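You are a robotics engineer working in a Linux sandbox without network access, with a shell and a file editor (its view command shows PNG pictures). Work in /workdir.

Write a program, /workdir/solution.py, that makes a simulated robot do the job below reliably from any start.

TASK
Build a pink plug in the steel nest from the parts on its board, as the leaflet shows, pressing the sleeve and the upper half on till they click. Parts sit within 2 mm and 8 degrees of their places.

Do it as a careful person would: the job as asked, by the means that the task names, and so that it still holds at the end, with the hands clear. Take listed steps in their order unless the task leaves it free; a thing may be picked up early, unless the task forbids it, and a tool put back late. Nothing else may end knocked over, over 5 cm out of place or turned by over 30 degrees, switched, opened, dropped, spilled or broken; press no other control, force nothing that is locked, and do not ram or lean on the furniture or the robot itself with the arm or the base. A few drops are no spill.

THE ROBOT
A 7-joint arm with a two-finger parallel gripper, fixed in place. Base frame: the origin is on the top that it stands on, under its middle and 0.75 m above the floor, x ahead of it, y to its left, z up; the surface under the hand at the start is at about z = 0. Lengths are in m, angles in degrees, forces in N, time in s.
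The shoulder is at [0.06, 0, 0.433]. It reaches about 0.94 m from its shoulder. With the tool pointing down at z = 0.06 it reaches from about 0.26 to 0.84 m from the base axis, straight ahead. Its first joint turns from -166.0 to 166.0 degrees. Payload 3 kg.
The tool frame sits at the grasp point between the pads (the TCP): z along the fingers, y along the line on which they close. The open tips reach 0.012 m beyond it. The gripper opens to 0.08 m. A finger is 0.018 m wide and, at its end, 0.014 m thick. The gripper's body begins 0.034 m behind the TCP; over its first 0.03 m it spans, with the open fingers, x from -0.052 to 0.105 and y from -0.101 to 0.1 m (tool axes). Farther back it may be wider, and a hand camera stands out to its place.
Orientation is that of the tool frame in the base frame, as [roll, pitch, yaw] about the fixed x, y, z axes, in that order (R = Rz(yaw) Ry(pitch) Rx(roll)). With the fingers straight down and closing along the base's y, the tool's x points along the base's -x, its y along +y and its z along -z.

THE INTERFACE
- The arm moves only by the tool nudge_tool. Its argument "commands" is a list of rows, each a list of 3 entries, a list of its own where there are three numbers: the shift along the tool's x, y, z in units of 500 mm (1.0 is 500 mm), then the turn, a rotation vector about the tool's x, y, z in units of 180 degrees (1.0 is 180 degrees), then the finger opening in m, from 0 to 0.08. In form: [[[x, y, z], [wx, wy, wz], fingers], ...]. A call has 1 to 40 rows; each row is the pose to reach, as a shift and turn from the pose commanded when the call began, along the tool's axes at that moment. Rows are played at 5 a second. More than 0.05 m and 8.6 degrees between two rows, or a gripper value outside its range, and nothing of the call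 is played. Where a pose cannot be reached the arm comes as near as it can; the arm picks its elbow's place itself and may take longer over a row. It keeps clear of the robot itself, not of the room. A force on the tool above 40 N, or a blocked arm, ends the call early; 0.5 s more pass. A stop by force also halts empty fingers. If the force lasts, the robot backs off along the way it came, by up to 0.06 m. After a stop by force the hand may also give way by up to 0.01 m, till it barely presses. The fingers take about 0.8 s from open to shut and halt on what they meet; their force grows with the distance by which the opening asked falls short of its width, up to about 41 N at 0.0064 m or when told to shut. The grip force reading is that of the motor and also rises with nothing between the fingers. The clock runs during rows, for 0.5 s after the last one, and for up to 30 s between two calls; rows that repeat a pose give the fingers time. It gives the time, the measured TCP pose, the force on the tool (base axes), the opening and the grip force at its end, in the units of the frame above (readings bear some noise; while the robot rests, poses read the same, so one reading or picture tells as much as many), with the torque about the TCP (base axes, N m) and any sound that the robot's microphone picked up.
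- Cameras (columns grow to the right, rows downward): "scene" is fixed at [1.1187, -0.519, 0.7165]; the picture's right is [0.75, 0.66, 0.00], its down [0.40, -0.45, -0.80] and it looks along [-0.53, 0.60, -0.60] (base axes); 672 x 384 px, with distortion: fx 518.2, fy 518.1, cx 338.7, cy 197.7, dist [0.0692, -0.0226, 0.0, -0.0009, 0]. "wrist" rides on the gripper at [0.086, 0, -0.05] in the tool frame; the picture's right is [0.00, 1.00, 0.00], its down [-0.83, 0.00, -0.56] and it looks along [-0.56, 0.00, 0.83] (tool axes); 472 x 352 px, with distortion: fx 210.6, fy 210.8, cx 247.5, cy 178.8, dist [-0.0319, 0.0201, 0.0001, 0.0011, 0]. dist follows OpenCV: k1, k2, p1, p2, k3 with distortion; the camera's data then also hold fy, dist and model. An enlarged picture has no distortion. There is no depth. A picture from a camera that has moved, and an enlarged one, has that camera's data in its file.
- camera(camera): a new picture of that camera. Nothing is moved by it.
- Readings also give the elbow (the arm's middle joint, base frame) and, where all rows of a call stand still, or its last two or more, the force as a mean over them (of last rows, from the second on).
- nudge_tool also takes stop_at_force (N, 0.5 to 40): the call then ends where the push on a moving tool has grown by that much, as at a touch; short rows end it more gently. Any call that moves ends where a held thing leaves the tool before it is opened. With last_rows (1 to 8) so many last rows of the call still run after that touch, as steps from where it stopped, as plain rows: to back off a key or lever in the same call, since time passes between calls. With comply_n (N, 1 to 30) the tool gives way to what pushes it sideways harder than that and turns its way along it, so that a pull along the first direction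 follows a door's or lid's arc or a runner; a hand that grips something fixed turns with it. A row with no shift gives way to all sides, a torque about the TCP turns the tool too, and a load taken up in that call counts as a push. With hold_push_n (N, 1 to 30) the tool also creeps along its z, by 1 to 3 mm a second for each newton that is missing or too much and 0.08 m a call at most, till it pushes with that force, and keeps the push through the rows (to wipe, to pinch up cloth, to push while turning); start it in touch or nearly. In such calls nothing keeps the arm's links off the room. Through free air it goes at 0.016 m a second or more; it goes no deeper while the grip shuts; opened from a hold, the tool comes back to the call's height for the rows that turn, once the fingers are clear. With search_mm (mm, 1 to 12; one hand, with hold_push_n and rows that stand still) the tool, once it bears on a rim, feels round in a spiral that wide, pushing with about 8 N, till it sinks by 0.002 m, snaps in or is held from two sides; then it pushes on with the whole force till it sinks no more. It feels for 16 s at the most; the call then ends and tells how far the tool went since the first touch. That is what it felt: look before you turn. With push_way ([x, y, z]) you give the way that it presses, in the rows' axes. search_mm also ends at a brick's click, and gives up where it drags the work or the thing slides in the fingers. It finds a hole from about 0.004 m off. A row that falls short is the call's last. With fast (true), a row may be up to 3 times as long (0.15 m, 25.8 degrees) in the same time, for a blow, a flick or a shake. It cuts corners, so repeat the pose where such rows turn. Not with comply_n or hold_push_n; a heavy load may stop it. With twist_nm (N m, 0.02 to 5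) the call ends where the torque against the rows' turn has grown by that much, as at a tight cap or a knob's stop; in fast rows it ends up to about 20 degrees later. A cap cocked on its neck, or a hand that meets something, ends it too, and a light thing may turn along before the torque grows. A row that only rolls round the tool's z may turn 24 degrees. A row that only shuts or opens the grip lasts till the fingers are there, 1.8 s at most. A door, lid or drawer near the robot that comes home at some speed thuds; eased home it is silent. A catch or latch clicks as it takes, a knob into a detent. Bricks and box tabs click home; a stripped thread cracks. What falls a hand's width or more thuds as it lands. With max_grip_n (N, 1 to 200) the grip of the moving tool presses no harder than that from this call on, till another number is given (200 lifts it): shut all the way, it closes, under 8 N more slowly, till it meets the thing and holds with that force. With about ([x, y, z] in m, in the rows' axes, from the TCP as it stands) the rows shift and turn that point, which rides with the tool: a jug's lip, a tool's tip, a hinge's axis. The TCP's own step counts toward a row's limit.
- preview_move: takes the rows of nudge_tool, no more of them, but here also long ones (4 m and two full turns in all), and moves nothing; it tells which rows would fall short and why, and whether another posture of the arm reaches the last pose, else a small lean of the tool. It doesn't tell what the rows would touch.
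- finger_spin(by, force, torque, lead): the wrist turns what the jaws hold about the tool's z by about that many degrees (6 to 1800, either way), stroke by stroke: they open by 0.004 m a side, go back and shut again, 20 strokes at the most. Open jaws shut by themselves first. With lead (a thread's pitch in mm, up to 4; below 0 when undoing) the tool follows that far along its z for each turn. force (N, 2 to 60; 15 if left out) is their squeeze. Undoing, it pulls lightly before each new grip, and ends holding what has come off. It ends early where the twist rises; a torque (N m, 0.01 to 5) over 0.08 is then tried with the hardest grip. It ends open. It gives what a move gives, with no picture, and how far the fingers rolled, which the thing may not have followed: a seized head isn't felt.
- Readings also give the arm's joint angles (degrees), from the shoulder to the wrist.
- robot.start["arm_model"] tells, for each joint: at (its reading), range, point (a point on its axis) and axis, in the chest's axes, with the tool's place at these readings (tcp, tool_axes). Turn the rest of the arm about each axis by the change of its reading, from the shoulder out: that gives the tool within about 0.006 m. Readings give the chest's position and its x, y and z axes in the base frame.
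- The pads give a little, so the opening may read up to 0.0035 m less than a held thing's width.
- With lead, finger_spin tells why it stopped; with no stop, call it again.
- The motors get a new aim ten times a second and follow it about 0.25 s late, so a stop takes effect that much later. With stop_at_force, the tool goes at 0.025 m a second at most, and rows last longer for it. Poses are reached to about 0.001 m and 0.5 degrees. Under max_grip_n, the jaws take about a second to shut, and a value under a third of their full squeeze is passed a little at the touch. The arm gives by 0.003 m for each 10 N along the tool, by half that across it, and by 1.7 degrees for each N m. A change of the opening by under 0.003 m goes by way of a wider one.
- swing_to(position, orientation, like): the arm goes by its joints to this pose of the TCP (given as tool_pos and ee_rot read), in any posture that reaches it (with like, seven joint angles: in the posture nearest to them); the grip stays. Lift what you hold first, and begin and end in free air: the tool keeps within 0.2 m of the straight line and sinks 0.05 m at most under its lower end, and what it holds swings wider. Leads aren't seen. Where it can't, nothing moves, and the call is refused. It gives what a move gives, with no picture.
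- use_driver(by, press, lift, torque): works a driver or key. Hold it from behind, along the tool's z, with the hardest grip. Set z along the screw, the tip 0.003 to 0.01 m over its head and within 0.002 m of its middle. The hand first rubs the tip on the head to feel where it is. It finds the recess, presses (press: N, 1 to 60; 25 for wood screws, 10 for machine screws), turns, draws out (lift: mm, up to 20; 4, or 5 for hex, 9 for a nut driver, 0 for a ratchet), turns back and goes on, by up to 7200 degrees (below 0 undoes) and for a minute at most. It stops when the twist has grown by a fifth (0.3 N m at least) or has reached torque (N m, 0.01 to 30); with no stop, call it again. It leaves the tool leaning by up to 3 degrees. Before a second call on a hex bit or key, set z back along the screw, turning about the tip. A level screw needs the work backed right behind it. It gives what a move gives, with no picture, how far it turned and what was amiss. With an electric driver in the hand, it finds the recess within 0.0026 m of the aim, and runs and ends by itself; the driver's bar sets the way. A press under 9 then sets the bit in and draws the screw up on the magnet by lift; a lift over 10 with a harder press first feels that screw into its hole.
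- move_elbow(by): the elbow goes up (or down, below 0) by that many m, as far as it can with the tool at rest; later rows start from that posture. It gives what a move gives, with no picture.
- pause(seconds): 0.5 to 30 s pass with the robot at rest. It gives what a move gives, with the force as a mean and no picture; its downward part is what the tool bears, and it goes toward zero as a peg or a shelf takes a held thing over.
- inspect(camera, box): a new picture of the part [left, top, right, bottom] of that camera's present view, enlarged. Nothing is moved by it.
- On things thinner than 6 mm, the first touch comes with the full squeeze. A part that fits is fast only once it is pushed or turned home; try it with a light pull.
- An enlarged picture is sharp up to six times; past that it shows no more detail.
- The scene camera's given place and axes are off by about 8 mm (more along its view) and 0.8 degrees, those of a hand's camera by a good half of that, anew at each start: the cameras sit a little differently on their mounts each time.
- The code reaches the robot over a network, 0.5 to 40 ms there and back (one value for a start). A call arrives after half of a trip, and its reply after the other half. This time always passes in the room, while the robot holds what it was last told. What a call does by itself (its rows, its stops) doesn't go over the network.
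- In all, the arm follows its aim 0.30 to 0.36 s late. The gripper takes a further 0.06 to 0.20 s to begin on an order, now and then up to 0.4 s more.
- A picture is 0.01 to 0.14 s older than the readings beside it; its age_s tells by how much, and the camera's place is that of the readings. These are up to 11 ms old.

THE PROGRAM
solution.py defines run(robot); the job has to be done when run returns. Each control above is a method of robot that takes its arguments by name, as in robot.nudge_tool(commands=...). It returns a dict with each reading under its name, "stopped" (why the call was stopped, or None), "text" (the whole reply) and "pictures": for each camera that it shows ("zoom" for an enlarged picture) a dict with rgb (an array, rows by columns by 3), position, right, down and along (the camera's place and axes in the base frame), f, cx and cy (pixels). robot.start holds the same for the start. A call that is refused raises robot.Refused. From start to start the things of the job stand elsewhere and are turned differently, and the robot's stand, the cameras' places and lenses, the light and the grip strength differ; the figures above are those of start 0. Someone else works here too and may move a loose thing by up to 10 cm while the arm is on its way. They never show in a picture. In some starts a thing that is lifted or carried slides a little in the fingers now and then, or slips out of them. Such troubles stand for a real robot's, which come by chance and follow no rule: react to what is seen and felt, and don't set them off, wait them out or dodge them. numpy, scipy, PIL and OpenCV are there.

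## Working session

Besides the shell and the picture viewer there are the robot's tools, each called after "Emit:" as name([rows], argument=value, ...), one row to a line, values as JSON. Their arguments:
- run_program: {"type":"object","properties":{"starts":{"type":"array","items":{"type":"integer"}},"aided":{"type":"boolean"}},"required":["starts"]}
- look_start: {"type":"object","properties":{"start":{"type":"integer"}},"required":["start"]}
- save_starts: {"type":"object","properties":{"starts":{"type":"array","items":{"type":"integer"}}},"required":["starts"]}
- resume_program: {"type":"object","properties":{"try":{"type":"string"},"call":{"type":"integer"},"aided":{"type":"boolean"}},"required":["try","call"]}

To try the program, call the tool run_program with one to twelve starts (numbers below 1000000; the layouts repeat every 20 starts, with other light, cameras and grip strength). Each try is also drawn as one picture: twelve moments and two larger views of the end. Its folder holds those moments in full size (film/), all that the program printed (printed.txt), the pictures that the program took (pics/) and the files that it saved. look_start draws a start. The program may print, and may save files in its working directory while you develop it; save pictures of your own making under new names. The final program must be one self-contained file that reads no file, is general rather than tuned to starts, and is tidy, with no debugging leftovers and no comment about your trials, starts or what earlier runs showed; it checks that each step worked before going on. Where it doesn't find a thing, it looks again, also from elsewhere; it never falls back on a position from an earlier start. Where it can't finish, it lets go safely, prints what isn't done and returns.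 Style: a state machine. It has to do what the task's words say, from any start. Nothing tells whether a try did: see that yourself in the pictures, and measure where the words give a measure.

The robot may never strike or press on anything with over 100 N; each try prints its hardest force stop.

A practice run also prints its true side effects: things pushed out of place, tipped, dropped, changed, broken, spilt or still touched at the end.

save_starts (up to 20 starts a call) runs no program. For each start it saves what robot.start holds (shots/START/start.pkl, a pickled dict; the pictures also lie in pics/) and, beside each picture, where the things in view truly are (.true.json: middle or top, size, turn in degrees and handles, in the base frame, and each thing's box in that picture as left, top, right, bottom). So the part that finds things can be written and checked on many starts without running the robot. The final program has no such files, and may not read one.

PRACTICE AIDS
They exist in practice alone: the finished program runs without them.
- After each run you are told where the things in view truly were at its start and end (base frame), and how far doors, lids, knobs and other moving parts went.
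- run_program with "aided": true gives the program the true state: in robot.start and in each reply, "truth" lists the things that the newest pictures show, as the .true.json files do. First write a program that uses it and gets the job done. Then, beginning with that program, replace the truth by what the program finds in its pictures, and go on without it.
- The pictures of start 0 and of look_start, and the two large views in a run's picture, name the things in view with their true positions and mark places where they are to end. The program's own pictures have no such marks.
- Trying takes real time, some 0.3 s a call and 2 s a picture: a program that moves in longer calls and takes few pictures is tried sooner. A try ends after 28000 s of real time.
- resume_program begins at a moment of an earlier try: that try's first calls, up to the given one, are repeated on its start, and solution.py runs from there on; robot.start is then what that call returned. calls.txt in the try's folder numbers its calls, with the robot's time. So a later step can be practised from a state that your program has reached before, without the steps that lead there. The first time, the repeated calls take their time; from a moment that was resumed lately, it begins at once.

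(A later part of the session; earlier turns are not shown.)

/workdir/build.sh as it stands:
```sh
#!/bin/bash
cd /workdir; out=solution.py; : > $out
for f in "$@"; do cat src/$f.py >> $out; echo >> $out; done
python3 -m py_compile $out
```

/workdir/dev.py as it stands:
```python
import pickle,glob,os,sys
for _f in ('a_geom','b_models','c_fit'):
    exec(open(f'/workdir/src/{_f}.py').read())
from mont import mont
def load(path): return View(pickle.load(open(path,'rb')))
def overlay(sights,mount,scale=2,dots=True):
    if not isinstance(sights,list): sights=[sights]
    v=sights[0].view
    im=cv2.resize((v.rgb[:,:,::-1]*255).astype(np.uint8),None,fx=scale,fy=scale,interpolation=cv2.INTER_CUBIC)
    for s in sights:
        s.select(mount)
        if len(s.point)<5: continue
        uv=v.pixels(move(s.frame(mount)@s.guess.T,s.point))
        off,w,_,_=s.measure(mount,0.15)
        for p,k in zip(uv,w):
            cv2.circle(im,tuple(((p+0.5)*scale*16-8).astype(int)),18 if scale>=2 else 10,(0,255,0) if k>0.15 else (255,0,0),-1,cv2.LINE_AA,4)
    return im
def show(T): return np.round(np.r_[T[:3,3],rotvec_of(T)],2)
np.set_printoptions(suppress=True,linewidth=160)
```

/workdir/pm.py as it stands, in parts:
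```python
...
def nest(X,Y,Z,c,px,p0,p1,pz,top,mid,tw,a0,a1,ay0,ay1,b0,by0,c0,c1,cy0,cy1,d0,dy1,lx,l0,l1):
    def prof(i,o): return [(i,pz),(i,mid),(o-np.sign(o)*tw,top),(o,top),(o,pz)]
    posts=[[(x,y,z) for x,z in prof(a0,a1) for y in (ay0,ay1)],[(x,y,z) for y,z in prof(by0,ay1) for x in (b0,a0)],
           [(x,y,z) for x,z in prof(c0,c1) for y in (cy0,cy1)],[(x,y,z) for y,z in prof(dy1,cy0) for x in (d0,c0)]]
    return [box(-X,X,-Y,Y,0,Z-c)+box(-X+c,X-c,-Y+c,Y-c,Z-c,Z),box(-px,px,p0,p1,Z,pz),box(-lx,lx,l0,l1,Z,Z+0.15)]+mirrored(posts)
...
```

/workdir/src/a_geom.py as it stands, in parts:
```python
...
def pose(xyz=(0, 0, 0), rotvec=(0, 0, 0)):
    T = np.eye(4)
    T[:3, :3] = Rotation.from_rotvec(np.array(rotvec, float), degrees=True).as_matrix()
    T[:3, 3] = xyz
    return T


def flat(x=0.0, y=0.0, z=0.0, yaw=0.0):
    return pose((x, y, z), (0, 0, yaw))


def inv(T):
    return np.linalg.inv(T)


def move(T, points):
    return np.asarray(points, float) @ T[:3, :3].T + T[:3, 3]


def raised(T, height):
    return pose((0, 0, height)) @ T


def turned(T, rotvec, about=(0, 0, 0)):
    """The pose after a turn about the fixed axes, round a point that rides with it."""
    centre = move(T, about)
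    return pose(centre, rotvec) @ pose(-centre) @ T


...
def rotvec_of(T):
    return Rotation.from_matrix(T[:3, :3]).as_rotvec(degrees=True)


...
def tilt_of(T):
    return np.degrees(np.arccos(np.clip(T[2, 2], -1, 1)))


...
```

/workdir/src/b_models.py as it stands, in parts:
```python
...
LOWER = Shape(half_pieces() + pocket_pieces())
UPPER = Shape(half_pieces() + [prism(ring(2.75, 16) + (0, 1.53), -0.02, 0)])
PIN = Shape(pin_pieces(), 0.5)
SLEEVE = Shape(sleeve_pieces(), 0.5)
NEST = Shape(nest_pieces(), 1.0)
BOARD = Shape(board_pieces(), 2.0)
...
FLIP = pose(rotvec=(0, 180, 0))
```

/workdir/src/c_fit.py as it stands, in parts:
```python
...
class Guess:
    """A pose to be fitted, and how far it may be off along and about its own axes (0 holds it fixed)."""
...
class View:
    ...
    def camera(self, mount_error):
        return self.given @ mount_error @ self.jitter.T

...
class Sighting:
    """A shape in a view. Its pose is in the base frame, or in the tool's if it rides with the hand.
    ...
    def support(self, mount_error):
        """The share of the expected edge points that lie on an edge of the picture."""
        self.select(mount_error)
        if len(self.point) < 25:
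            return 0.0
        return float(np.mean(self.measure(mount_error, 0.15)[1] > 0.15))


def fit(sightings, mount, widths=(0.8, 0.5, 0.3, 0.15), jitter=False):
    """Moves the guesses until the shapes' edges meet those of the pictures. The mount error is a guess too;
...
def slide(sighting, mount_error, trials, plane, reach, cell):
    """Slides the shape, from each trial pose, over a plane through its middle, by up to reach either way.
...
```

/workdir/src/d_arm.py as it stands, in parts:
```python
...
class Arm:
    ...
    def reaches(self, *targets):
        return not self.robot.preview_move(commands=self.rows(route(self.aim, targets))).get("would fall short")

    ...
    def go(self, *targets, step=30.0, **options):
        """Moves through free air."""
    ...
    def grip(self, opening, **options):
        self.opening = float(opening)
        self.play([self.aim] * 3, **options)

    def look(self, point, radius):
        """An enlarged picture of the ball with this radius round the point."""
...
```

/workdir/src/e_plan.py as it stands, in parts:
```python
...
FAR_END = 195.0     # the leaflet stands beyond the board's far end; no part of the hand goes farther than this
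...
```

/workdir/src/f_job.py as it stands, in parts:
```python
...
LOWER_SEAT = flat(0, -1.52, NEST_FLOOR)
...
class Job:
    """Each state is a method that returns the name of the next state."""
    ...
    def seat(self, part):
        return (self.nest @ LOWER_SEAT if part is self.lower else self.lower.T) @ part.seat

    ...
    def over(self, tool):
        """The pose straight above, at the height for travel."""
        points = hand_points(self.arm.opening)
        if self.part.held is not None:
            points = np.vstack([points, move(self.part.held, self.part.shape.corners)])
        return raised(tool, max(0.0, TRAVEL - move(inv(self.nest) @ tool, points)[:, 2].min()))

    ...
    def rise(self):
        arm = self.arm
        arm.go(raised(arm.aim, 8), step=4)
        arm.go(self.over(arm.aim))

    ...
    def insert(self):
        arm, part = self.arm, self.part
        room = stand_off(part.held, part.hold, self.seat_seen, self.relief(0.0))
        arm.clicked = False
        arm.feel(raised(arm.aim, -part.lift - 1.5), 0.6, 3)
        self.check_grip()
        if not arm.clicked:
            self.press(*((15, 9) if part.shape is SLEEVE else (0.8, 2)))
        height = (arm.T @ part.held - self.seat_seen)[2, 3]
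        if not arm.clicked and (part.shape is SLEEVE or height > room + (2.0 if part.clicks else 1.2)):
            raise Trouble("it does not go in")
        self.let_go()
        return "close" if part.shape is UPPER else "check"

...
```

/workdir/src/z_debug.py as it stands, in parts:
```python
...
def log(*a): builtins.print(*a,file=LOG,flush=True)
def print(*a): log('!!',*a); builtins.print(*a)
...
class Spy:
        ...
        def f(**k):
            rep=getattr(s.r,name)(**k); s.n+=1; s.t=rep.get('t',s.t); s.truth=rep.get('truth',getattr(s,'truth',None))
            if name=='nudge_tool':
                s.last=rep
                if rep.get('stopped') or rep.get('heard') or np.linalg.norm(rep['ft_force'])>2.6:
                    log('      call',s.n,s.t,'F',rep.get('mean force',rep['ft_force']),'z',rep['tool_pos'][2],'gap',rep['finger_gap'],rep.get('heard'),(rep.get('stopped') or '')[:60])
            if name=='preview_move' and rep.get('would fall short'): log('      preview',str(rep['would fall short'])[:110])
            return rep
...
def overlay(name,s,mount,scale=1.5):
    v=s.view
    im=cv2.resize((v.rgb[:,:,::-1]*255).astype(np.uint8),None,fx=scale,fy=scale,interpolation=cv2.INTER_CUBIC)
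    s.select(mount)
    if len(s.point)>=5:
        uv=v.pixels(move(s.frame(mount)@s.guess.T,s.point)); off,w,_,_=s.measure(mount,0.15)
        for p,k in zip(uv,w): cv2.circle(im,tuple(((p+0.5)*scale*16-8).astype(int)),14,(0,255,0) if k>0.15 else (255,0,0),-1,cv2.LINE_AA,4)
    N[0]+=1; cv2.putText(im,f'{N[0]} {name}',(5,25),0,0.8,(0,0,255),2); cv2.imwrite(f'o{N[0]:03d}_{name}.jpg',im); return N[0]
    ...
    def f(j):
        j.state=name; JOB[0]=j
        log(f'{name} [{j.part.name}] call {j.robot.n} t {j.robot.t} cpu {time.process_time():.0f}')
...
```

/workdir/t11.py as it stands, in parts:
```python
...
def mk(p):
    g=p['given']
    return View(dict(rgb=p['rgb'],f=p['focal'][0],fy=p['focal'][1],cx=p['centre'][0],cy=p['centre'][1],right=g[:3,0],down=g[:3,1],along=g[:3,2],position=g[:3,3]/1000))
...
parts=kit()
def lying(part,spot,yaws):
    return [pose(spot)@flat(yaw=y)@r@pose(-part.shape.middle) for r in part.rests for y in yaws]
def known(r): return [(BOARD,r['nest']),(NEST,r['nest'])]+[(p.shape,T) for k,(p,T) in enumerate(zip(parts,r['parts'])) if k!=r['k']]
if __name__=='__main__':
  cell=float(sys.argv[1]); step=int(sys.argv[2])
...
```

```bash
cd /workdir && cat > t14.py <<'E'
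from t11 import *
def known(r): return [(BOARD,r['nest']),(NEST,r['nest'])]
def identify(view,M,part,spot,hiders,K=4):
    shape=part.shape
    s=Sighting(view,shape,None)
    first=slide(s,M,lying(part,spot,range(0,360,10)),pose(spot),16,0.5)
    seeds=[]
    for sc,T in first:
        if all(np.linalg.norm(rotvec_of(inv(T)@o))>25 for o in seeds): seeds.append(T)
        if len(seeds)==K: break
    out=[]
    for T in seeds:
        trials=[turned(T,(x,y,z),shape.middle) for x,y,z in product((-25,0,25),(-25,0,25),(-5,0,5))]
        for sc,P in [(0,T)]+slide(s,M,trials,pose(move(T,shape.middle)),4,0.4)[:1]:
            g=Sighting(view,shape,Guess(P,(6,6,6,15,15,15)))
            fit([g],Guess(M),(1.2,0.8,0.5,0.3,0.15))
            out.append((g.support(M),g.guess.T))
    return sorted(out,key=lambda f:-f[0])
if __name__=='__main__':
  ims=[]
  for n,r in enumerate(recs):
    part=parts[r['k']]; c=1000*np.array(r['truth']['centre']); line=f"{n} k{r['k']} t{r['truth']['tilt']:3d} y{r['truth']['yaw']:5.0f}"
    for spot,tile,zoom in r['views']:
        v=mk(zoom); t0=time.time()
        eye=v.camera(r['M'])[:3,3]; z=r['nest'][2,3]+9
        cc=eye+(c-eye)*(eye[2]-z)/(eye[2]-c[2])+(3,-3,0)
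        out=identify(v,r['M'],part,cc,[])
        s,T=out[0]
        alt=[o for o,P in out if np.linalg.norm(rotvec_of(inv(T)@P))>30 and r['k']!=3]
        line+=f" | {s:.2f} alt {alt[0] if alt else 0:.2f} tilt {tilt_of(T@inv(part.home)):4.0f} d {np.round(move(T,part.shape.middle)-c,0)} {time.time()-t0:.1f}s"
        im=overlay(Sighting(v,part.shape,Guess(T)),r['M'],1); cv2.putText(im,f'{n} {s:.2f}',(5,25),0,0.9,(0,0,255),2); ims.append(im[40:-40,80:-80] if 0 else im)
    print(line,flush=True)
  pickle.dump(ims,open('ims.pkl','wb'))
E
python3 t14.py
```

```text
0 k1 t  0 y    0 | 0.90 alt 0.67 tilt    1 d [ 1.  0. -1.] 0.6s | 0.90 alt 0.85 tilt  171 d [ 1.  1. -7.] 0.6s
1 k2 t  0 y    0 | 0.94 alt 0.66 tilt    2 d [-0. -0. -2.] 0.6s | 0.88 alt 0.70 tilt    2 d [-1.  1. -4.] 0.6s
2 k3 t  2 y   -1 | 0.97 alt 0.00 tilt    2 d [-1.  0.  2.] 0.4s | 0.92 alt 0.00 tilt    3 d [-1. -1.  1.] 0.4s
3 k4 t  0 y    0 | 0.61 alt 0.59 tilt   12 d [-1. -0.  0.] 1.8s | 0.63 alt 0.61 tilt    8 d [-2.  2. -5.] 2.0s
4 k1 t178 y -138 | 0.83 alt 0.53 tilt  180 d [-4. -0.  2.] 0.7s | 0.90 alt 0.55 tilt  178 d [ 1. -5.  1.] 0.7s
5 k2 t 52 y   27 | 0.91 alt 0.87 tilt   55 d [-3. -1.  0.] 0.6s | 0.89 alt 0.80 tilt   55 d [-0. -5. -1.] 0.6s
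6 k3 t  5 y    1 | 0.97 alt 0.00 tilt    3 d [-2. -1. -1.] 0.4s | 0.93 alt 0.00 tilt    8 d [ 1. -4. -2.] 0.4s
7 k4 t  0 y    0 | 0.61 alt 0.56 tilt  176 d [-3. -1.  1.] 1.5s | 0.69 alt 0.64 tilt    3 d [ 1. -5.  2.] 1.5s
8 k1 t  0 y    0 | 0.90 alt 0.69 tilt    2 d [ 1.  1. -3.] 0.6s | 0.84 alt 0.76 tilt    6 d [ 1.  2. -7.] 0.6s
9 k2 t  7 y    0 | 0.92 alt 0.72 tilt    6 d [ 0. -0. -0.] 0.6s | 0.82 alt 0.70 tilt    9 d [-0. -1.  2.] 0.6s
10 k3 t175 y  165 | 0.91 alt 0.00 tilt    5 d [-1.  0.  3.] 0.4s | 0.87 alt 0.00 tilt    4 d [1. 0. 0.] 0.4s
11 k4 t  0 y    0 | 0.67 alt 0.60 tilt  177 d [ 0. -0.  0.] 1.6s | 0.80 alt 0.63 tilt    4 d [ 1. -1.  1.] 1.8s
12 k1 t  0 y    0 | 0.91 alt 0.70 tilt    1 d [-0. -0. -2.] 0.6s | 0.80 alt 0.79 tilt  153 d [-0. -2. -6.] 0.6s
13 k2 t178 y -171 | 0.91 alt 0.62 tilt  180 d [-1.  0.  0.] 0.6s | 0.90 alt 0.77 tilt  176 d [-1.  0.  1.] 0.6s
14 k3 t 44 y    0 | 0.95 alt 0.00 tilt    3 d [-1. -1.  0.] 0.4s | 0.91 alt 0.00 tilt   42 d [-1. -0. -0.] 0.4s
15 k4 t  0 y    0 | 0.66 alt 0.64 tilt  177 d [-1. -0. -0.] 1.5s | 0.70 alt 0.68 tilt    6 d [ -0.   6. -10.] 1.6s
16 k1 t  7 y    0 | 0.94 alt 0.67 tilt    6 d [ 1.  0. -0.] 0.6s | 0.90 alt 0.89 tilt  179 d [ 1. -3.  5.] 0.6s
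17 k2 t  7 y   -7 | 0.87 alt 0.68 tilt    6 d [0. 0. 1.] 0.6s | 0.81 alt 0.74 tilt  161 d [ 1. -3.  1.] 0.6s
18 k3 t  2 y    0 | 0.94 alt 0.00 tilt    2 d [ 0. -0.  0.] 0.4s | 0.94 alt 0.00 tilt    4 d [-0.  1. -1.] 0.4s
19 k4 t 15 y    6 | 0.79 alt 0.59 tilt   16 d [-0.  0.  1.] 1.5s | 0.60 alt 0.60 tilt   26 d [-0. -2.  3.] 1.6s
20 k0 t 39 y    0 | 0.82 alt 0.77 tilt  142 d [-0.  1.  2.] 1.9s | 0.82 alt 0.54 tilt   39 d [-1. -0.  1.] 1.9s
21 k1 t  0 y    0 | 0.82 alt 0.58 tilt    1 d [ 1.  0. -3.] 0.6s | 0.76 alt 0.68 tilt  159 d [-0. -1. -4.] 0.6s
22 k2 t  7 y    0 | 0.80 alt 0.77 tilt    5 d [-1.  0.  1.] 0.6s | 0.95 alt 0.88 tilt  177 d [-1. -4.  5.] 0.6s
23 k3 t 90 y   -1 | 0.86 alt 0.00 tilt    2 d [-2. -0.  2.] 0.4s | 0.90 alt 0.00 tilt    4 d [-1.  0. -1.] 0.4s
24 k4 t  0 y    0 | 0.74 alt 0.39 tilt    2 d [-1.  0.  2.] 1.6s | 0.65 alt 0.52 tilt    1 d [-1. -1.  2.] 1.6s
25 k1 t 90 y   81 | 0.76 alt 0.53 tilt   89 d [-1. -0.  0.] 0.6s | 0.87 alt 0.57 tilt   90 d [-1. -1.  1.] 0.6s
26 k2 t 90 y   88 | 0.77 alt 0.46 tilt   86 d [-0. -0. -0.] 0.6s | 0.87 alt 0.51 tilt   93 d [-0. -1. -0.] 0.6s
27 k3 t179 y -106 | 0.84 alt 0.00 tilt    3 d [ 0. -0. -1.] 0.4s | 0.95 alt 0.00 tilt    4 d [-1. -0. -2.] 0.4s
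28 k4 t  0 y    0 | 0.67 alt 0.59 tilt  178 d [-1. -0.  1.] 1.5s | 0.82 alt 0.62 tilt    0 d [-2. -2.  2.] 1.7s
29 k0 t  0 y    0 | 0.80 alt 0.70 tilt    0 d [ 1. -0.  1.] 2.2s | 0.87 alt 0.78 tilt    0 d [ 1. -0.  0.] 2.1s
30 k1 t  0 y    0 | 0.92 alt 0.81 tilt    0 d [ 1.  0. -1.] 0.6s | 0.88 alt 0.84 tilt  174 d [ 1.  1. -7.] 0.6s
31 k2 t151 y  -23 | 0.86 alt 0.57 tilt  151 d [  4.   1. -13.] 0.6s | 0.74 alt 0.58 tilt  152 d [ -1.   6. -10.] 0.6s
32 k3 t  0 y    0 | 0.95 alt 0.00 tilt    1 d [ 1.  1. -0.] 0.4s | 0.93 alt 0.00 tilt    5 d [ 1.  2. -3.] 0.4s
33 k4 t  0 y    0 | 0.80 alt 0.63 tilt    2 d [1. 1. 0.] 1.5s | 0.72 alt 0.58 tilt    1 d [2. 0. 2.] 1.5s
34 k1 t  0 y    0 | 0.91 alt 0.69 tilt    1 d [ 1. -0. -1.] 0.6s | 0.85 alt 0.84 tilt  174 d [ 1.  1. -6.] 0.6s
35 k2 t  0 y    0 | 0.87 alt 0.68 tilt    1 d [ 1.  0. -3.] 0.6s | 0.86 alt 0.72 tilt    7 d [ 2.  3. -8.] 0.6s
36 k3 t 41 y    1 | 0.94 alt 0.00 tilt    5 d [-1.  0.  1.] 0.4s | 0.71 alt 0.00 tilt   30 d [ 0.  1. -2.] 0.4s
37 k4 t  0 y    0 | 0.66 alt 0.56 tilt   11 d [0. 0. 1.] 1.5s | 0.63 alt 0.56 tilt    7 d [-0.  3. -5.] 1.6s
38 k0 t 19 y   -3 | 0.78 alt 0.75 tilt   23 d [-1.  1.  2.] 2.0s | 0.88 alt 0.84 tilt  160 d [-1.  0.  1.] 1.9s
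39 k1 t  0 y    0 | 0.91 alt 0.66 tilt    2 d [ 1.  1. -2.] 0.6s | 0.89 alt 0.84 tilt    7 d [ 1.  3. -7.] 0.6s
40 k2 t  0 y    0 | 0.88 alt 0.65 tilt    2 d [ 1.  2. -3.] 0.6s | 0.93 alt 0.70 tilt    2 d [ 0.  2. -3.] 0.6s
41 k3 t 75 y   17 | 0.86 alt 0.00 tilt   13 d [ 2.  1. -4.] 0.4s | 0.94 alt 0.00 tilt   16 d [-0.  1. -1.] 0.4s
42 k4 t  0 y    0 | 0.69 alt 0.63 tilt   11 d [-0.  1.  0.] 1.6s | 0.57 alt 0.56 tilt   11 d [-0.  2. -4.] 1.5s
```

```bash
cd /workdir && cat > src/x_drop.py <<'E'
def pack(j,v): return dict(rgb=(v.rgb*255).round().astype(np.uint8),given=v.given,focal=v.focal,centre=v.centre)
def look_from(j,spot,offset):
    wish=move(inv(j.nest),spot)*(1,1,0)+offset
    for share in (1,0.75,0.5,0):
        tool=j.nest@flat(*np.clip(wish[:2]*share,(-250,-90),(FAR_END-55,90)),offset[2])@FLIP
        if j.arm.reaches(tool): return j.arm.go(tool)
def run(robot):
    robot=Spy(robot); j=Job(robot); a=j.arm; out=[]
    rng=np.random.default_rng(int(robot.start['pictures']['scene']['rgb'].sum())%100000)
    def drive(state,until):
        while state not in until: state=getattr(j,state)()
        return state
    def three(spot):
        vs=[]
        for off in ((80,0,80),(10,-60,80),(10,60,80)):
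            look_from(j,spot,off); vs.append(pack(j,a.look(spot,40)))
        return vs
    drive('survey',('approach',))
    first=rng.random()<0.4
    for k,part in enumerate(j.parts):
      try:
        j.part=part
        if drive('approach',('carry','search'))!='carry': continue
        if k==0 and first: drive('carry',('approach',)); continue
        tool=j.over(j.nest@LOWER_SEAT@part.seat@inv(part.held)); start=a.aim
        s=rng.uniform(0,1.0)
        a.go(j.over(turned(pose((tool-start)[:3,3]*s*(1,1,0)+np.r_[rng.normal(0,8,2),0])@start,(0,0,0))@pose(rotvec=(0,rng.choice([0,25,40]),0))))
        a.grip(part.hold.width+10); a.opening=80
        part.held=None
        a.go(raised(a.aim,40)); a.go(j.nest@flat(0,0,200)@FLIP,give=0)
        rep=robot.camera(camera='wrist')
        nm={id(LOWER):'lower plug half',id(UPPER):'upper plug half',id(PIN):'terminal pin',id(SLEEVE):'cord sleeve'}[id(part.shape)]
        ts=[t for t in rep['truth'] if t['name']==nm]
        others=[q.T[:3,3] for q in j.parts if q is not part and q.shape is part.shape]
        t=max(ts,key=lambda t:min([np.linalg.norm(1000*np.array(t['centre'])[:2]-o[:2]) for o in others]+[999]))
        c=1000*np.array(t['centre']); rel=move(inv(j.nest),c)
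        log('DROP',part.name,rel.round(),t['yaw'],t['tilt'],t['size'])
        rec=dict(k=k,truth=t,nest=j.nest,M=a.M,parts=[q.T for q in j.parts])
        spot=move(j.nest,np.r_[rel[:2]+rng.uniform(-60,60,2),9])
        look_from(j,spot,(30,0,190)); rec['tile']=(spot,pack(j,a.look(spot,100)))
        spot=move(j.nest,np.r_[rel[:2]+rng.uniform(-8,8,2),9])
        rec['true']=(spot,three(spot))
        if k in (1,4):
            false=[(96,-45),(57,-45),(57,40),(0,-37),(115,34),(138,-45),(-115,-26),(0,0)][rng.integers(0,6) if k==1 else rng.integers(6,8)]
            spot=move(j.nest,np.r_[false,9]); rec['false']=(spot,three(spot))
        out.append(rec); part.T=pose(c)@flat(yaw=t['yaw'])@pose(rotvec=rotvec_of(part.home))@pose(-part.shape.middle)
        pickle.dump(out,open('drops.pkl','wb'))
      except Trouble as e:
        log('TROUBLE',e); part.held=None; a.opening=60; j.rise()
E
sed -i 's/self.press(\*((15, 9) if part.shape is SLEEVE else (0.8, 2)))/self.press(*((15, 9) if part.shape is SLEEVE else (1.5, 3)))/' src/f_job.py
./build.sh a_geom b_models c_fit d_arm e_plan f_job z_debug x_drop
```

```text
(no output)
```

Emit:
run_program(starts=[2,3,6,11,12,16,17,18], aided=true)

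```text
start 2: the program ran to its end; ended at 147 s after 133 calls; force stops 0; side effects: none; picture: runs/020_start2/film.png
truly, at the start (base frame, m): lower plug half middle [0.295, -0.006, 0.023], turned 0.0 degrees; terminal pin middle [0.506, -0.014, 0.024], turned 0.0 degrees; terminal pin middle [0.548, -0.014, 0.024], turned 0.0 degrees; cord sleeve middle [0.525, 0.055, 0.024], turned 0.0 degrees; upper plug half middle [0.295, 0.059, 0.023], turned 0.0 degrees; steel plug nest middle [0.41, 0.02, 0.027], turned 0.0 degrees; plug work board middle [0.41, 0.02, 0.011], turned 0.0 degrees; plug leaflet middle [0.804, 0.021, 0.133], turned 1.0 degrees
truly, at the end (base frame, m): lower plug half middle [0.332, -0.027, 0.013], turned 0.0 degrees; terminal pin middle [0.51, 0.008, 0.011], turned 28.0 degrees; terminal pin middle [0.458, 0.029, 0.027], turned 2.0 degrees; cord sleeve middle [0.478, 0.036, 0.014], turned -124.0 degrees; upper plug half middle [0.295, 0.059, 0.023], turned 0.0 degrees; steel plug nest middle [0.41, 0.02, 0.027], turned 0.0 degrees; plug work board middle [0.41, 0.02, 0.011], turned 0.0 degrees; yellow screwdriver middle [0.345, 0.354, 0.008], turned 4.0 degrees; socket box middle [0.592, 0.35, 0.019], turned 28.0 degrees; pink plug body middle [0.472, 0.422, 0.004], turned -22.0 degrees; carton lock tab middle [0.23, 0.473, 0.053], turned to 165.0 degrees (shut 0.0, open 120.0)
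truly, parts that move: red wire root turns from -90 (shut) to 90 (open) degrees: -0 at the start, -0 to -0 on the way, -0 at the end; red wire turns from -90 (shut) to 90 (open) degrees: -0 at the start, -0 to -0 on the way, -0 at the end; carton lock tab turns from 0 (shut) to 120 (open) degrees: 165 at the start, 165 to 165 on the way, 165 at the end

start 3: the program ran to its end; ended at 180 s after 169 calls; force stops 0; side effects: none; picture: runs/020_start3/film.png
truly, at the start (base frame, m): lower plug half middle [0.239, -0.178, 0.023], turned -45.0 degrees; terminal pin middle [0.383, -0.333, 0.024], turned -45.0 degrees; terminal pin middle [0.413, -0.362, 0.024], turned -45.0 degrees; cord sleeve middle [0.445, -0.297, 0.024], turned -45.0 degrees; upper plug half middle [0.285, -0.132, 0.023], turned -45.0 degrees; steel plug nest middle [0.34, -0.24, 0.027], turned -45.0 degrees; plug work board middle [0.34, -0.24, 0.011], turned -45.0 degrees; plug leaflet middle [0.662, -0.471, 0.133], turned -42.0 degrees; plug pin middle [0.58, -0.034, 0.002], turned -167.0 degrees; plug pin middle [0.575, -0.015, 0.002], turned 36.0 degrees; socket box middle [0.702, -0.135, 0.019], turned -16.0 degrees; yellow screwdriver middle [0.53, 0.042, 0.008], turned -41.0 degrees; plug cover middle [0.667, -0.031, 0.004], turned 105.0 degrees; pink plug body middle [0.668, 0.0, 0.004], turned -67.0 degrees
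truly, at the end (base frame, m): lower plug half middle [0.309, -0.212, 0.027], turned -19.0 degrees; terminal pin middle [0.381, -0.285, 0.013], turned -50.0 degrees; terminal pin middle [0.393, -0.333, 0.013], turned -49.0 degrees; cord sleeve middle [0.32, -0.256, 0.036], turned -43.0 degrees; upper plug half middle [0.294, -0.146, 0.02], turned -45.0 degrees; steel plug nest middle [0.34, -0.24, 0.027], turned -45.0 degrees; plug work board middle [0.34, -0.24, 0.011], turned -45.0 degrees; stripped lead end middle [0.538, -0.033, 0.003], turned -30.0 degrees; yellow screwdriver middle [0.53, 0.042, 0.008], turned -41.0 degrees; plug pin middle [0.58, -0.034, 0.002], turned -167.0 degrees; plug pin middle [0.575, -0.015, 0.002], turned 36.0 degrees; case screw middle [0.641, -0.061, 0.002], turned 95.0 degrees
truly, parts that move: carton lock tab turns from 0 (shut) to 120 (open) degrees: 165 at the start, 165 to 165 on the way, 165 at the end; red wire root turns from -90 (shut) to 90 (open) degrees: -0 at the start, -0 to -0 on the way, -0 at the end; red wire turns from -90 (shut) to 90 (open) degrees: -0 at the start, -0 to -0 on the way, -0 at the end

start 6: the program ran to its end; ended at 191 s after 183 calls; force stops 0; side effects: none; picture: runs/020_start6/film.png
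truly, at the start (base frame, m): lower plug half middle [0.345, 0.044, 0.023], turned 0.0 degrees; terminal pin middle [0.556, 0.036, 0.024], turned 0.0 degrees; terminal pin middle [0.598, 0.036, 0.024], turned 0.0 degrees; cord sleeve middle [0.575, 0.105, 0.024], turned 0.0 degrees; upper plug half middle [0.345, 0.109, 0.023], turned 0.0 degrees; steel plug nest middle [0.46, 0.07, 0.027], turned 0.0 degrees; plug work board middle [0.46, 0.07, 0.011], turned 0.0 degrees; plug pin middle [0.484, 0.386, 0.002], turned -122.0 degrees; plug pin middle [0.468, 0.396, 0.002], turned 81.0 degrees
truly, at the end (base frame, m): lower plug half middle [0.445, 0.061, 0.044], turned 0.0 degrees; terminal pin middle [0.518, 0.082, 0.013], turned 9.0 degrees; terminal pin middle [0.574, 0.038, 0.013], turned -79.0 degrees; cord sleeve middle [0.532, 0.039, 0.014], turned 32.0 degrees; upper plug half middle [0.375, 0.071, 0.013], turned -163.0 degrees; steel plug nest middle [0.46, 0.07, 0.027], turned 0.0 degrees; plug work board middle [0.46, 0.07, 0.011], turned 0.0 degrees; yellow screwdriver middle [0.395, 0.404, 0.008], turned 4.0 degrees; socket box middle [0.642, 0.4, 0.019], turned 28.0 degrees; plug leaflet middle [0.859, 0.18, 0.133], turned 6.0 degrees; carton lock tab middle [0.28, 0.523, 0.053], turned to 165.0 degrees (shut 0.0, open 120.0)
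truly, parts that move: carton lock tab turns from 0 (shut) to 120 (open) degrees: 165 at the start, 165 to 165 on the way, 165 at the end; red wire root turns from -90 (shut) to 90 (open) degrees: -0 at the start, -0 to -0 on the way, -0 at the end

start 11: the program crashed; ended at 22 s after 31 calls; force stops 0; side effects: none; picture: runs/020_start11/film.png
truly, at the start (base frame, m): lower plug half middle [0.169, -0.178, 0.023], turned -45.0 degrees; terminal pin middle [0.312, -0.333, 0.024], turned -45.0 degrees; terminal pin middle [0.342, -0.362, 0.024], turned -45.0 degrees; cord sleeve middle [0.374, -0.297, 0.024], turned -45.0 degrees; upper plug half middle [0.215, -0.132, 0.023], turned -45.0 degrees; socket box middle [0.631, -0.135, 0.019], turned -17.0 degrees; plug pin middle [0.509, -0.034, 0.002], turned -167.0 degrees; plug pin middle [0.505, -0.016, 0.002], turned 36.0 degrees; steel plug nest middle [0.269, -0.24, 0.027], turned -45.0 degrees; plug work board middle [0.269, -0.24, 0.011], turned -45.0 degrees; plug cover middle [0.596, -0.032, 0.004], turned 105.0 degrees; pink plug body middle [0.597, 0.0, 0.004], turned -67.0 degrees; yellow screwdriver middle [0.459, 0.042, 0.008], turned -41.0 degrees; plug leaflet middle [0.592, -0.486, 0.133], turned -49.0 degrees; handled pink plug middle [0.706, 0.049, 0.022], turned -48.0 degrees; narrow carton flap middle [0.552, 0.212, 0.115], turned to 103.0 degrees (shut 0.0, open 120.0)
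truly, at the end (base frame, m): lower plug half middle [0.169, -0.178, 0.023], turned -45.0 degrees; terminal pin middle [0.312, -0.333, 0.024], turned -45.0 degrees; terminal pin middle [0.342, -0.362, 0.024], turned -45.0 degrees; cord sleeve middle [0.374, -0.297, 0.024], turned -45.0 degrees; upper plug half middle [0.215, -0.132, 0.023], turned -45.0 degrees; steel plug nest middle [0.269, -0.24, 0.027], turned -45.0 degrees; plug work board middle [0.269, -0.24, 0.011], turned -45.0 degrees; stripped lead end middle [0.467, -0.034, 0.003], turned -30.0 degrees; red wire root middle [0.478, -0.039, 0.003], turned to -0.0 degrees (shut -90.0, open 90.0); plug pin middle [0.509, -0.034, 0.002], turned -167.0 degrees; plug pin middle [0.505, -0.016, 0.002], turned 36.0 degrees; yellow screwdriver middle [0.459, 0.042, 0.008], turned -41.0 degrees; plug cover middle [0.596, -0.032, 0.004], turned 105.0 degrees; pink plug body middle [0.597, 0.0, 0.004], turned -67.0 degrees
truly, parts that move: narrow carton flap turns from 0 (shut) to 120 (open) degrees: 103 at the start, 103 to 103 on the way, 103 at the end; red wire root turns from -90 (shut) to 90 (open) degrees: -0 at the start, -0 to -0 on the way, -0 at the end
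Traceback (most recent call last):
  File "solution.py", line 1252, in run
    if drive('approach',('carry','search'))!='carry': continue
       ~~~~~^^^^^^^^^^^^^^^^^^^^^^^^^^^^^^^
  File "solution.py", line 1240, in drive
    while state not in until: state=getattr(j,state)()
                                    ~~~~~~~~~~~~~~~~^^
  File "solution.py", line 1200, in g
    r=f(s,*a,**k)
  File "solution.py", line 990, in approach
    arm.go(*self.way_over(grasp.tool))
    ~~~~~~^^^^^^^^^^^^^^^^^^^^^^^^^^^^
  File "solution.py", line 586, in go
    raise Trouble(stopped or "the arm fell short")
<run_path>.Trouble: the arm fell short

During handling of the above exception, another exception occurred:

Traceback (most recent call last):
  File "solution.py", line 1278, in run
    log('TROUBLE',e); part.held=None; a.opening=60; j.rise()
                                                    ~~~~~~^^
  File "solution.py", line 891, in rise
    arm.go(raised(arm.aim, 8), step=4)
    ~~~~~~^^^^^^^^^^^^^^^^^^^^^^^^^^^^
  File "solution.py", line 586, in go
    raise Trouble(stopped or "the arm fell short")
<run_path>.Trouble: the arm fell short

start 12: the program ran to its end; ended at 179 s after 195 calls; force stops 0; side effects: none; picture: runs/020_start12/film.png
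truly, at the start (base frame, m): lower plug half middle [0.213, 0.275, 0.023], turned 45.0 degrees; terminal pin middle [0.368, 0.418, 0.024], turned 45.0 degrees; terminal pin middle [0.398, 0.448, 0.024], turned 45.0 degrees; cord sleeve middle [0.333, 0.481, 0.024], turned 45.0 degrees; upper plug half middle [0.167, 0.321, 0.023], turned 45.0 degrees; steel plug nest middle [0.276, 0.375, 0.027], turned 45.0 degrees; plug work board middle [0.276, 0.375, 0.011], turned 45.0 degrees; plug pin middle [0.07, 0.615, 0.002], turned -77.0 degrees; plug pin middle [0.051, 0.611, 0.002], turned 126.0 degrees; socket box middle [0.171, 0.737, 0.019], turned 73.0 degrees; plug cover middle [0.067, 0.702, 0.004], turned -165.0 degrees; pink plug body middle [0.036, 0.703, 0.004], turned 23.0 degrees; plug leaflet middle [0.568, 0.651, 0.133], turned 52.0 degrees
truly, at the end (base frame, m): lower plug half middle [0.277, 0.374, 0.035], turned 45.0 degrees; terminal pin middle [0.357, 0.419, 0.013], turned 34.0 degrees; terminal pin middle [0.34, 0.445, 0.011], turned 147.0 degrees; cord sleeve middle [0.313, 0.471, 0.014], turned 48.0 degrees; upper plug half middle [0.211, 0.346, 0.019], turned 39.0 degrees; steel plug nest middle [0.276, 0.375, 0.027], turned 45.0 degrees; plug work board middle [0.276, 0.375, 0.011], turned 45.0 degrees; plug pin middle [0.07, 0.615, 0.002], turned -77.0 degrees; plug pin middle [0.051, 0.611, 0.002], turned 126.0 degrees; socket box middle [0.171, 0.737, 0.019], turned 73.0 degrees; plug cover middle [0.067, 0.702, 0.004], turned -165.0 degrees; pink plug body middle [0.036, 0.703, 0.004], turned 23.0 degrees; plug leaflet middle [0.597, 0.643, 0.133], turned 58.0 degrees
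truly, parts that move: red wire turns from -90 (shut) to 90 (open) degrees: -0 at the start, -0 to -0 on the way, -0 at the end; white wire turns from -90 (shut) to 90 (open) degrees: -0 at the start, -0 to -0 on the way, -0 at the end

start 16: the program ran to its end; ended at 198 s after 184 calls; force stops 0; side effects: none; picture: runs/020_start16/film.png
truly, at the start (base frame, m): lower plug half middle [0.345, 0.044, 0.023], turned 0.0 degrees; terminal pin middle [0.556, 0.036, 0.024], turned 0.0 degrees; terminal pin middle [0.598, 0.036, 0.024], turned 0.0 degrees; cord sleeve middle [0.575, 0.105, 0.024], turned 0.0 degrees; upper plug half middle [0.345, 0.109, 0.023], turned 0.0 degrees; steel plug nest middle [0.46, 0.07, 0.027], turned 0.0 degrees; plug work board middle [0.46, 0.07, 0.011], turned 0.0 degrees; plug pin middle [0.484, 0.386, 0.002], turned -122.0 degrees; plug pin middle [0.468, 0.396, 0.002], turned 81.0 degrees; yellow screwdriver middle [0.395, 0.404, 0.008], turned 4.0 degrees; socket box middle [0.642, 0.4, 0.019], turned 28.0 degrees; plug cover middle [0.544, 0.449, 0.004], turned 150.0 degrees
truly, at the end (base frame, m): lower plug half middle [0.396, 0.054, 0.02], turned -7.0 degrees; terminal pin middle [0.55, 0.066, 0.011], turned 120.0 degrees; terminal pin middle [0.548, 0.077, 0.013], turned 47.0 degrees; cord sleeve middle [0.543, 0.099, 0.014], turned 26.0 degrees; upper plug half middle [0.387, 0.08, 0.021], turned -23.0 degrees; steel plug nest middle [0.46, 0.07, 0.027], turned 0.0 degrees; plug work board middle [0.46, 0.07, 0.011], turned 0.0 degrees; yellow screwdriver middle [0.395, 0.404, 0.008], turned 4.0 degrees; socket box middle [0.642, 0.4, 0.019], turned 28.0 degrees; plug leaflet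 middle [0.865, 0.182, 0.133], turned -1.0 degrees; carton lock tab middle [0.28, 0.523, 0.053], turned to 165.0 degrees (shut 0.0, open 120.0)
truly, parts that move: carton lock tab turns from 0 (shut) to 120 (open) degrees: 165 at the start, 165 to 165 on the way, 165 at the end; white wire turns from -90 (shut) to 90 (open) degrees: -0 at the start, -0 to -0 on the way, -0 at the end; red wire root turns from -90 (shut) to 90 (open) degrees: -0 at the start, -0 to -0 on the way, -0 at the end; red wire turns from -90 (shut) to 90 (open) degrees: -0 at the start, -0 to -0 on the way, -0 at the end

start 17: the program ran to its end; ended at 99 s after 92 calls; force stops 0; side effects: none; picture: runs/020_start17/film.png
truly, at the start (base frame, m): lower plug half middle [0.345, 0.044, 0.023], turned 0.0 degrees; terminal pin middle [0.556, 0.036, 0.024], turned 0.0 degrees; terminal pin middle [0.598, 0.036, 0.024], turned 0.0 degrees; cord sleeve middle [0.575, 0.105, 0.024], turned 0.0 degrees; upper plug half middle [0.345, 0.109, 0.023], turned 0.0 degrees; steel plug nest middle [0.46, 0.07, 0.027], turned 0.0 degrees; plug work board middle [0.46, 0.07, 0.011], turned 0.0 degrees
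truly, at the end (base frame, m): lower plug half middle [0.413, 0.056, 0.027], turned 0.0 degrees; terminal pin middle [0.556, 0.036, 0.024], turned 0.0 degrees; terminal pin middle [0.598, 0.036, 0.024], turned 0.0 degrees; cord sleeve middle [0.575, 0.105, 0.024], turned 0.0 degrees; upper plug half middle [0.383, 0.058, 0.013], turned 0.0 degrees; steel plug nest middle [0.46, 0.07, 0.027], turned 0.0 degrees; plug work board middle [0.46, 0.07, 0.011], turned 0.0 degrees; stripped lead end middle [0.454, 0.357, 0.003], turned 15.0 degrees; hex nut middle [0.489, 0.346, 0.001], turned 15.0 degrees; yellow screwdriver middle [0.395, 0.404, 0.008], turned 4.0 degrees; plug pin middle [0.484, 0.386, 0.002], turned -122.0 degrees; case screw middle [0.547, 0.409, 0.002], turned 140.0 degrees; socket box middle [0.642, 0.4, 0.019], turned 28.0 degrees; carton lock tab middle [0.28, 0.523, 0.053], turned to 165.0 degrees (shut 0.0, open 120.0); wide carton flap middle [0.148, 0.501, 0.091], turned to 214.0 degrees (shut 0.0, open 120.0)
truly, parts that move: red wire root turns from -90 (shut) to 90 (open) degrees: -0 at the start, -0 to -0 on the way, -0 at the end; carton lock tab turns from 0 (shut) to 120 (open) degrees: 165 at the start, 165 to 165 on the way, 165 at the end; red wire turns from -90 (shut) to 90 (open) degrees: -0 at the start, -0 to -0 on the way, -0 at the end; wide carton flap turns from 0 (shut) to 120 (open) degrees: 214 at the start, 214 to 214 on the way, 214 at the end

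start 18: the program ran to its end; ended at 194 s after 180 calls; force stops 0; side effects: none; picture: runs/020_start18/film.png
truly, at the start (base frame, m): lower plug half middle [0.345, 0.044, 0.023], turned 0.0 degrees; terminal pin middle [0.556, 0.036, 0.024], turned 0.0 degrees; terminal pin middle [0.598, 0.036, 0.024], turned 0.0 degrees; cord sleeve middle [0.575, 0.105, 0.024], turned 0.0 degrees; upper plug half middle [0.345, 0.109, 0.023], turned 0.0 degrees; stripped lead end middle [0.454, 0.357, 0.003], turned 15.0 degrees; plug pin middle [0.484, 0.386, 0.002], turned -122.0 degrees; plug pin middle [0.468, 0.396, 0.002], turned 81.0 degrees; yellow screwdriver middle [0.395, 0.404, 0.008], turned 4.0 degrees; plug cover middle [0.544, 0.449, 0.004], turned 150.0 degrees; socket box middle [0.642, 0.4, 0.019], turned 28.0 degrees; pink plug body middle [0.522, 0.472, 0.004], turned -22.0 degrees; steel plug nest middle [0.46, 0.07, 0.027], turned 0.0 degrees; plug work board middle [0.46, 0.07, 0.011], turned 0.0 degrees; narrow carton flap middle [0.341, 0.59, 0.115], turned to 103.0 degrees (shut 0.0, open 120.0); carton lock tab middle [0.28, 0.523, 0.053], turned to 165.0 degrees (shut 0.0, open 120.0)
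truly, at the end (base frame, m): lower plug half middle [0.46, 0.068, 0.035], turned 0.0 degrees; terminal pin middle [0.511, 0.026, 0.022], turned 116.0 degrees; terminal pin middle [0.555, 0.044, 0.024], turned 0.0 degrees; cord sleeve middle [0.525, 0.08, 0.014], turned 1.0 degrees; upper plug half middle [0.359, 0.122, 0.021], turned 0.0 degrees; steel plug nest middle [0.46, 0.07, 0.027], turned 0.0 degrees; plug work board middle [0.46, 0.07, 0.011], turned 0.0 degrees; stripped lead end middle [0.454, 0.357, 0.003], turned 15.0 degrees; hex nut middle [0.489, 0.346, 0.001], turned 15.0 degrees; yellow screwdriver middle [0.395, 0.404, 0.008], turned 4.0 degrees; plug pin middle [0.484, 0.386, 0.002], turned -122.0 degrees; case screw middle [0.547, 0.409, 0.002], turned 140.0 degrees; plug cover middle [0.544, 0.449, 0.004], turned 150.0 degrees; pink plug body middle [0.522, 0.472, 0.004], turned -22.0 degrees; socket box middle [0.642, 0.4, 0.019], turned 28.0 degrees; remote control middle [-0.02, 0.278, 0.011], turned -2.0 degrees
truly, parts that move: narrow carton flap turns from 0 (shut) to 120 (open) degrees: 103 at the start, 103 to 103 on the way, 103 at the end; carton lock tab turns from 0 (shut) to 120 (open) degrees: 165 at the start, 165 to 165 on the way, 165 at the end
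```

```bash
cd /workdir && cat runs/020_start11/log.txt | cut -c1-200; echo; cat runs/020_start17/log.txt | cut -c1-200 | tail -22; echo; grep -E "call [0-9]+ [0-9.]+ F|DROP|TROU|grasp [0-9]" runs/020_start12/log.txt | cut -c1-200;  grep -E "DROP|TROU" runs/020_start{2,3,6,16,18}/log.txt | cut -c6-120
```

```text
survey [lower half] call 0 t 0 cpu 1
calibrate [lower half] call 6 t 4.2 cpu 1
    mount [-5.59  0.72 -4.29  0.06 -0.11  0.16] nest [ 268.64 -241.24    9.26    0.02   -0.16  -45.01]
approach [lower half] call 15 t 17.2 cpu 2
      preview row 2, 3, 4, 5 (row 2: the arm would meet the robot's body; short by 0.038 m and 0.0 degrees; another posture 
      preview row 3, 4, 5, 6 (row 3: the arm would meet the robot's body; short by 0.019 m and 80.0 degrees; another posture
      preview row 2, 3, 4, 5 (row 2: the arm would meet the robot's body; short by 0.036 m and 3.0 degrees; another posture 
      preview row 2, 3, 4, 5 (row 2: the arm would meet the robot's body; short by 0.037 m and 3.0 degrees; another posture 
      preview row 3, 4, 5, 6 (row 3: the arm would meet the robot's body; short by 0.045 m and 191.0 degrees; another postur
      preview row 3, 4, 5, 6 (row 3: the arm would meet the robot's body; short by 0.011 m and 50.0 degrees; another posture
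      preview row 3 (row 3: the arm would meet the robot's body; short by 0.022 m and 0.0 degrees; another posture of the ar
      preview row 2, 3, 4, 5 (row 2: the arm would meet the robot's body; short by 0.033 m and 5.0 degrees; another posture 
      preview row 3, 4, 5, 6 (row 3: the arm would meet the robot's body; short by 0.009 m and 15.0 degrees; another posture
      preview row 2, 3, 4 (row 2: joint 4, 6, 7 at its end (1 is at the shoulder); short by 0.009 m and 6.0 degrees; another
      preview row 2, 3, 4, 5 (row 2: the arm would meet the robot's body; short by 0.026 m and 18.0 degrees; another posture
      preview row 3 (row 3: the arm would meet the robot's body; short by 0.006 m and 0.0 degrees; another posture of the ar
      preview row 2, 3, 4, 5, 6 (row 2: the arm would meet the robot's body; short by 0.026 m and 18.0 degrees; another post
    grasp 6.4 axis 1 direct True open 52.7 [-112.67  -26.4    27.    -15.9    -0.   -179.3 ]
TROUBLE the arm fell short

    grasp 0.6 axis 0 direct True open 37.3 [-115.11  -22.87   23.6    -0.07    0.05   89.99]
    see 2 low [-114.86  -27.2    10.06   -0.08   -0.     -0.02] 0.89
    settle 1 [0.06 0.15 0.02]
DROP lower half [-48. -14.  18.] 0.0 0 [0.028, 0.043, 0.008]
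TROUBLE the arm fell short
approach [first pin] call 40 t 45.8 cpu 2
    grasp 0.2 axis 1 direct True open 39.0 [ 96.   -34.7   26.77   0.    -0.     0.  ]
TROUBLE the arm fell short
approach [second pin] call 44 t 50.1 cpu 2
    grasp 0.2 axis 1 direct True open 39.0 [138.   -34.7   26.77   0.    -0.     0.  ]
TROUBLE the arm fell short
approach [sleeve] call 48 t 54.4 cpu 2
    grasp 0.3 axis 1 direct True open 33.0 [115.   34.2  28.8   0.   -0.    0. ]
TROUBLE the arm fell short
approach [upper half] call 52 t 58.9 cpu 2
    grasp 0.5 axis 0 direct True open 37.3 [-115.     42.4    23.76   -0.     -0.     90.  ]
    see 3 up [-115.12   37.56   18.04    0.04 -179.99   -0.07] 0.73
grasp [upper half] call 55 t 63.2 cpu 3
    grasp 0.5 axis 0 direct True open 37.3 [-115.12   41.56   23.88    0.04   -0.03   90.03]
    see 4 up [-115.05   37.98   18.01    0.05 -179.97   -0.2 ] 0.74
    settle 2 [0.22 0.58 0.14]
DROP upper half [-78. -12.   4.] 0.0 0 [0.028, 0.043, 0.008]

    grasp 4.5 axis 1 direct True open 52.7 [-115.    -26.4    27.21    0.      0.    180.  ]
    grasp 4.5 axis 1 direct True open 52.7 [-114.85  -26.92   27.2    -0.2     0.1   179.99]
      call 52 43.2 F [0.1, -0.6, 1.2] z 0.0571 gap 0.0424 None stopped in row 16: the force on the tool changed by as much 
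      call 53 44.5 F [-0.39, -0.44, 2.98] z 0.057 gap 0.0424 None 
TROUBLE it does not go in
    grasp 3.3 axis 1 direct True open 39.0 [ 94.08 -34.7   26.6  -15.81   0.   179.3 ]
    grasp 3.3 axis 1 direct True open 39.0 [ 94.11 -34.11  26.57 -15.78   0.05 178.99]
TROUBLE the arm fell short
    grasp 20.8 axis 1 direct False open 39.0 [134.99 -34.7   25.48  -0.   -20.08  -0.  ]
    grasp 20.7 axis 1 direct False open 39.0 [135.57 -34.11  24.02  -0.07 -20.08  -0.41]
DROP second pin [96.  4.  2.] 147.0 90 [0.006, 0.029, 0.01]
    grasp 0.3 axis 1 direct True open 33.0 [115.   34.2  28.8  -0.   -0.   -0. ]
    grasp 0.3 axis 1 direct True open 33.0 [114.95  34.8   28.85   0.01   0.    -0.04]
DROP sleeve [95. 42.  5.] 48.0 41 [0.01, 0.023, 0.01]
    grasp 4.4 axis 1 direct True open 52.7 [-115.     38.4    27.21    0.      0.    180.  ]
    grasp 4.4 axis 1 direct True open 52.7 [-115.05   38.04   26.85    0.1    -0.05 -179.78]
DROP upper half [-66.  25.  10.] 39.0 27 [0.028, 0.043, 0.008]
020_start2/log.txt:DROP lower half [-79. -47.   4.] 0.0 0 [0.028, 0.043, 0.008]
020_start2/log.txt:DROP first pin [ 99. -11.   2.] 28.0 90 [0.006, 0.029, 0.01]
020_start2/log.txt:DROP second pin [48. 10. 18.] 0.0 7 [0.006, 0.029, 0.01]
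020_start2/log.txt:TROUBLE stopped in row 8: the arm was blocked; the commanded pose is now the measured one
020_start2/log.txt:TROUBLE the arm fell short
020_start3/log.txt:DROP lower half [-42.  -2.  18.] -19.0 0 [0.028, 0.043, 0.008]
020_start3/log.txt:DROP first pin [60. -3.  4.] -50.0 7 [0.006, 0.029, 0.01]
020_start3/log.txt:DROP second pin [103. -29.   4.] -49.0 7 [0.006, 0.029, 0.01]
020_start3/log.txt:DROP sleeve [ -3. -26.  27.] -43.0 90 [0.01, 0.023, 0.01]
020_start3/log.txt:DROP upper half [-99.  34.  11.] -45.0 37 [0.028, 0.043, 0.008]
020_start3/log.txt:TROUBLE the arm fell short
020_start6/log.txt:DROP lower half [-15.  -9.  35.] 0.0 27 [0.028, 0.043, 0.008]
020_start6/log.txt:DROP first pin [58. 12.  4.] 9.0 3 [0.006, 0.029, 0.01]
020_start6/log.txt:DROP second pin [114. -32.   5.] -79.0 7 [0.006, 0.029, 0.01]
020_start6/log.txt:DROP sleeve [ 72. -31.   5.] 32.0 96 [0.01, 0.023, 0.01]
020_start6/log.txt:DROP upper half [-85.   2.   4.] -163.0 180 [0.028, 0.043, 0.008]
020_start16/log.txt:DROP lower half [-64. -15.  11.] -7.0 30 [0.028, 0.043, 0.008]
020_start16/log.txt:DROP first pin [90. -3.  2.] 120.0 90 [0.006, 0.029, 0.01]
020_start16/log.txt:DROP second pin [91. 10.  4.] 38.0 7 [0.006, 0.029, 0.01]
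020_start16/log.txt:DROP sleeve [83. 30.  5.] 26.0 2 [0.01, 0.023, 0.01]
020_start16/log.txt:DROP upper half [-73.  11.  12.] -23.0 40 [0.028, 0.043, 0.008]
020_start18/log.txt:DROP first pin [ 50. -44.  13.] 116.0 90 [0.006, 0.029, 0.01]
020_start18/log.txt:DROP second pin [ 94. -26.  15.] 0.0 0 [0.006, 0.029, 0.01]
020_start18/log.txt:DROP sleeve [64. 10.  5.] 1.0 2 [0.01, 0.023, 0.01]
020_start18/log.txt:DROP upper half [-102.   52.   12.] 0.0 42 [0.028, 0.043, 0.008]
```

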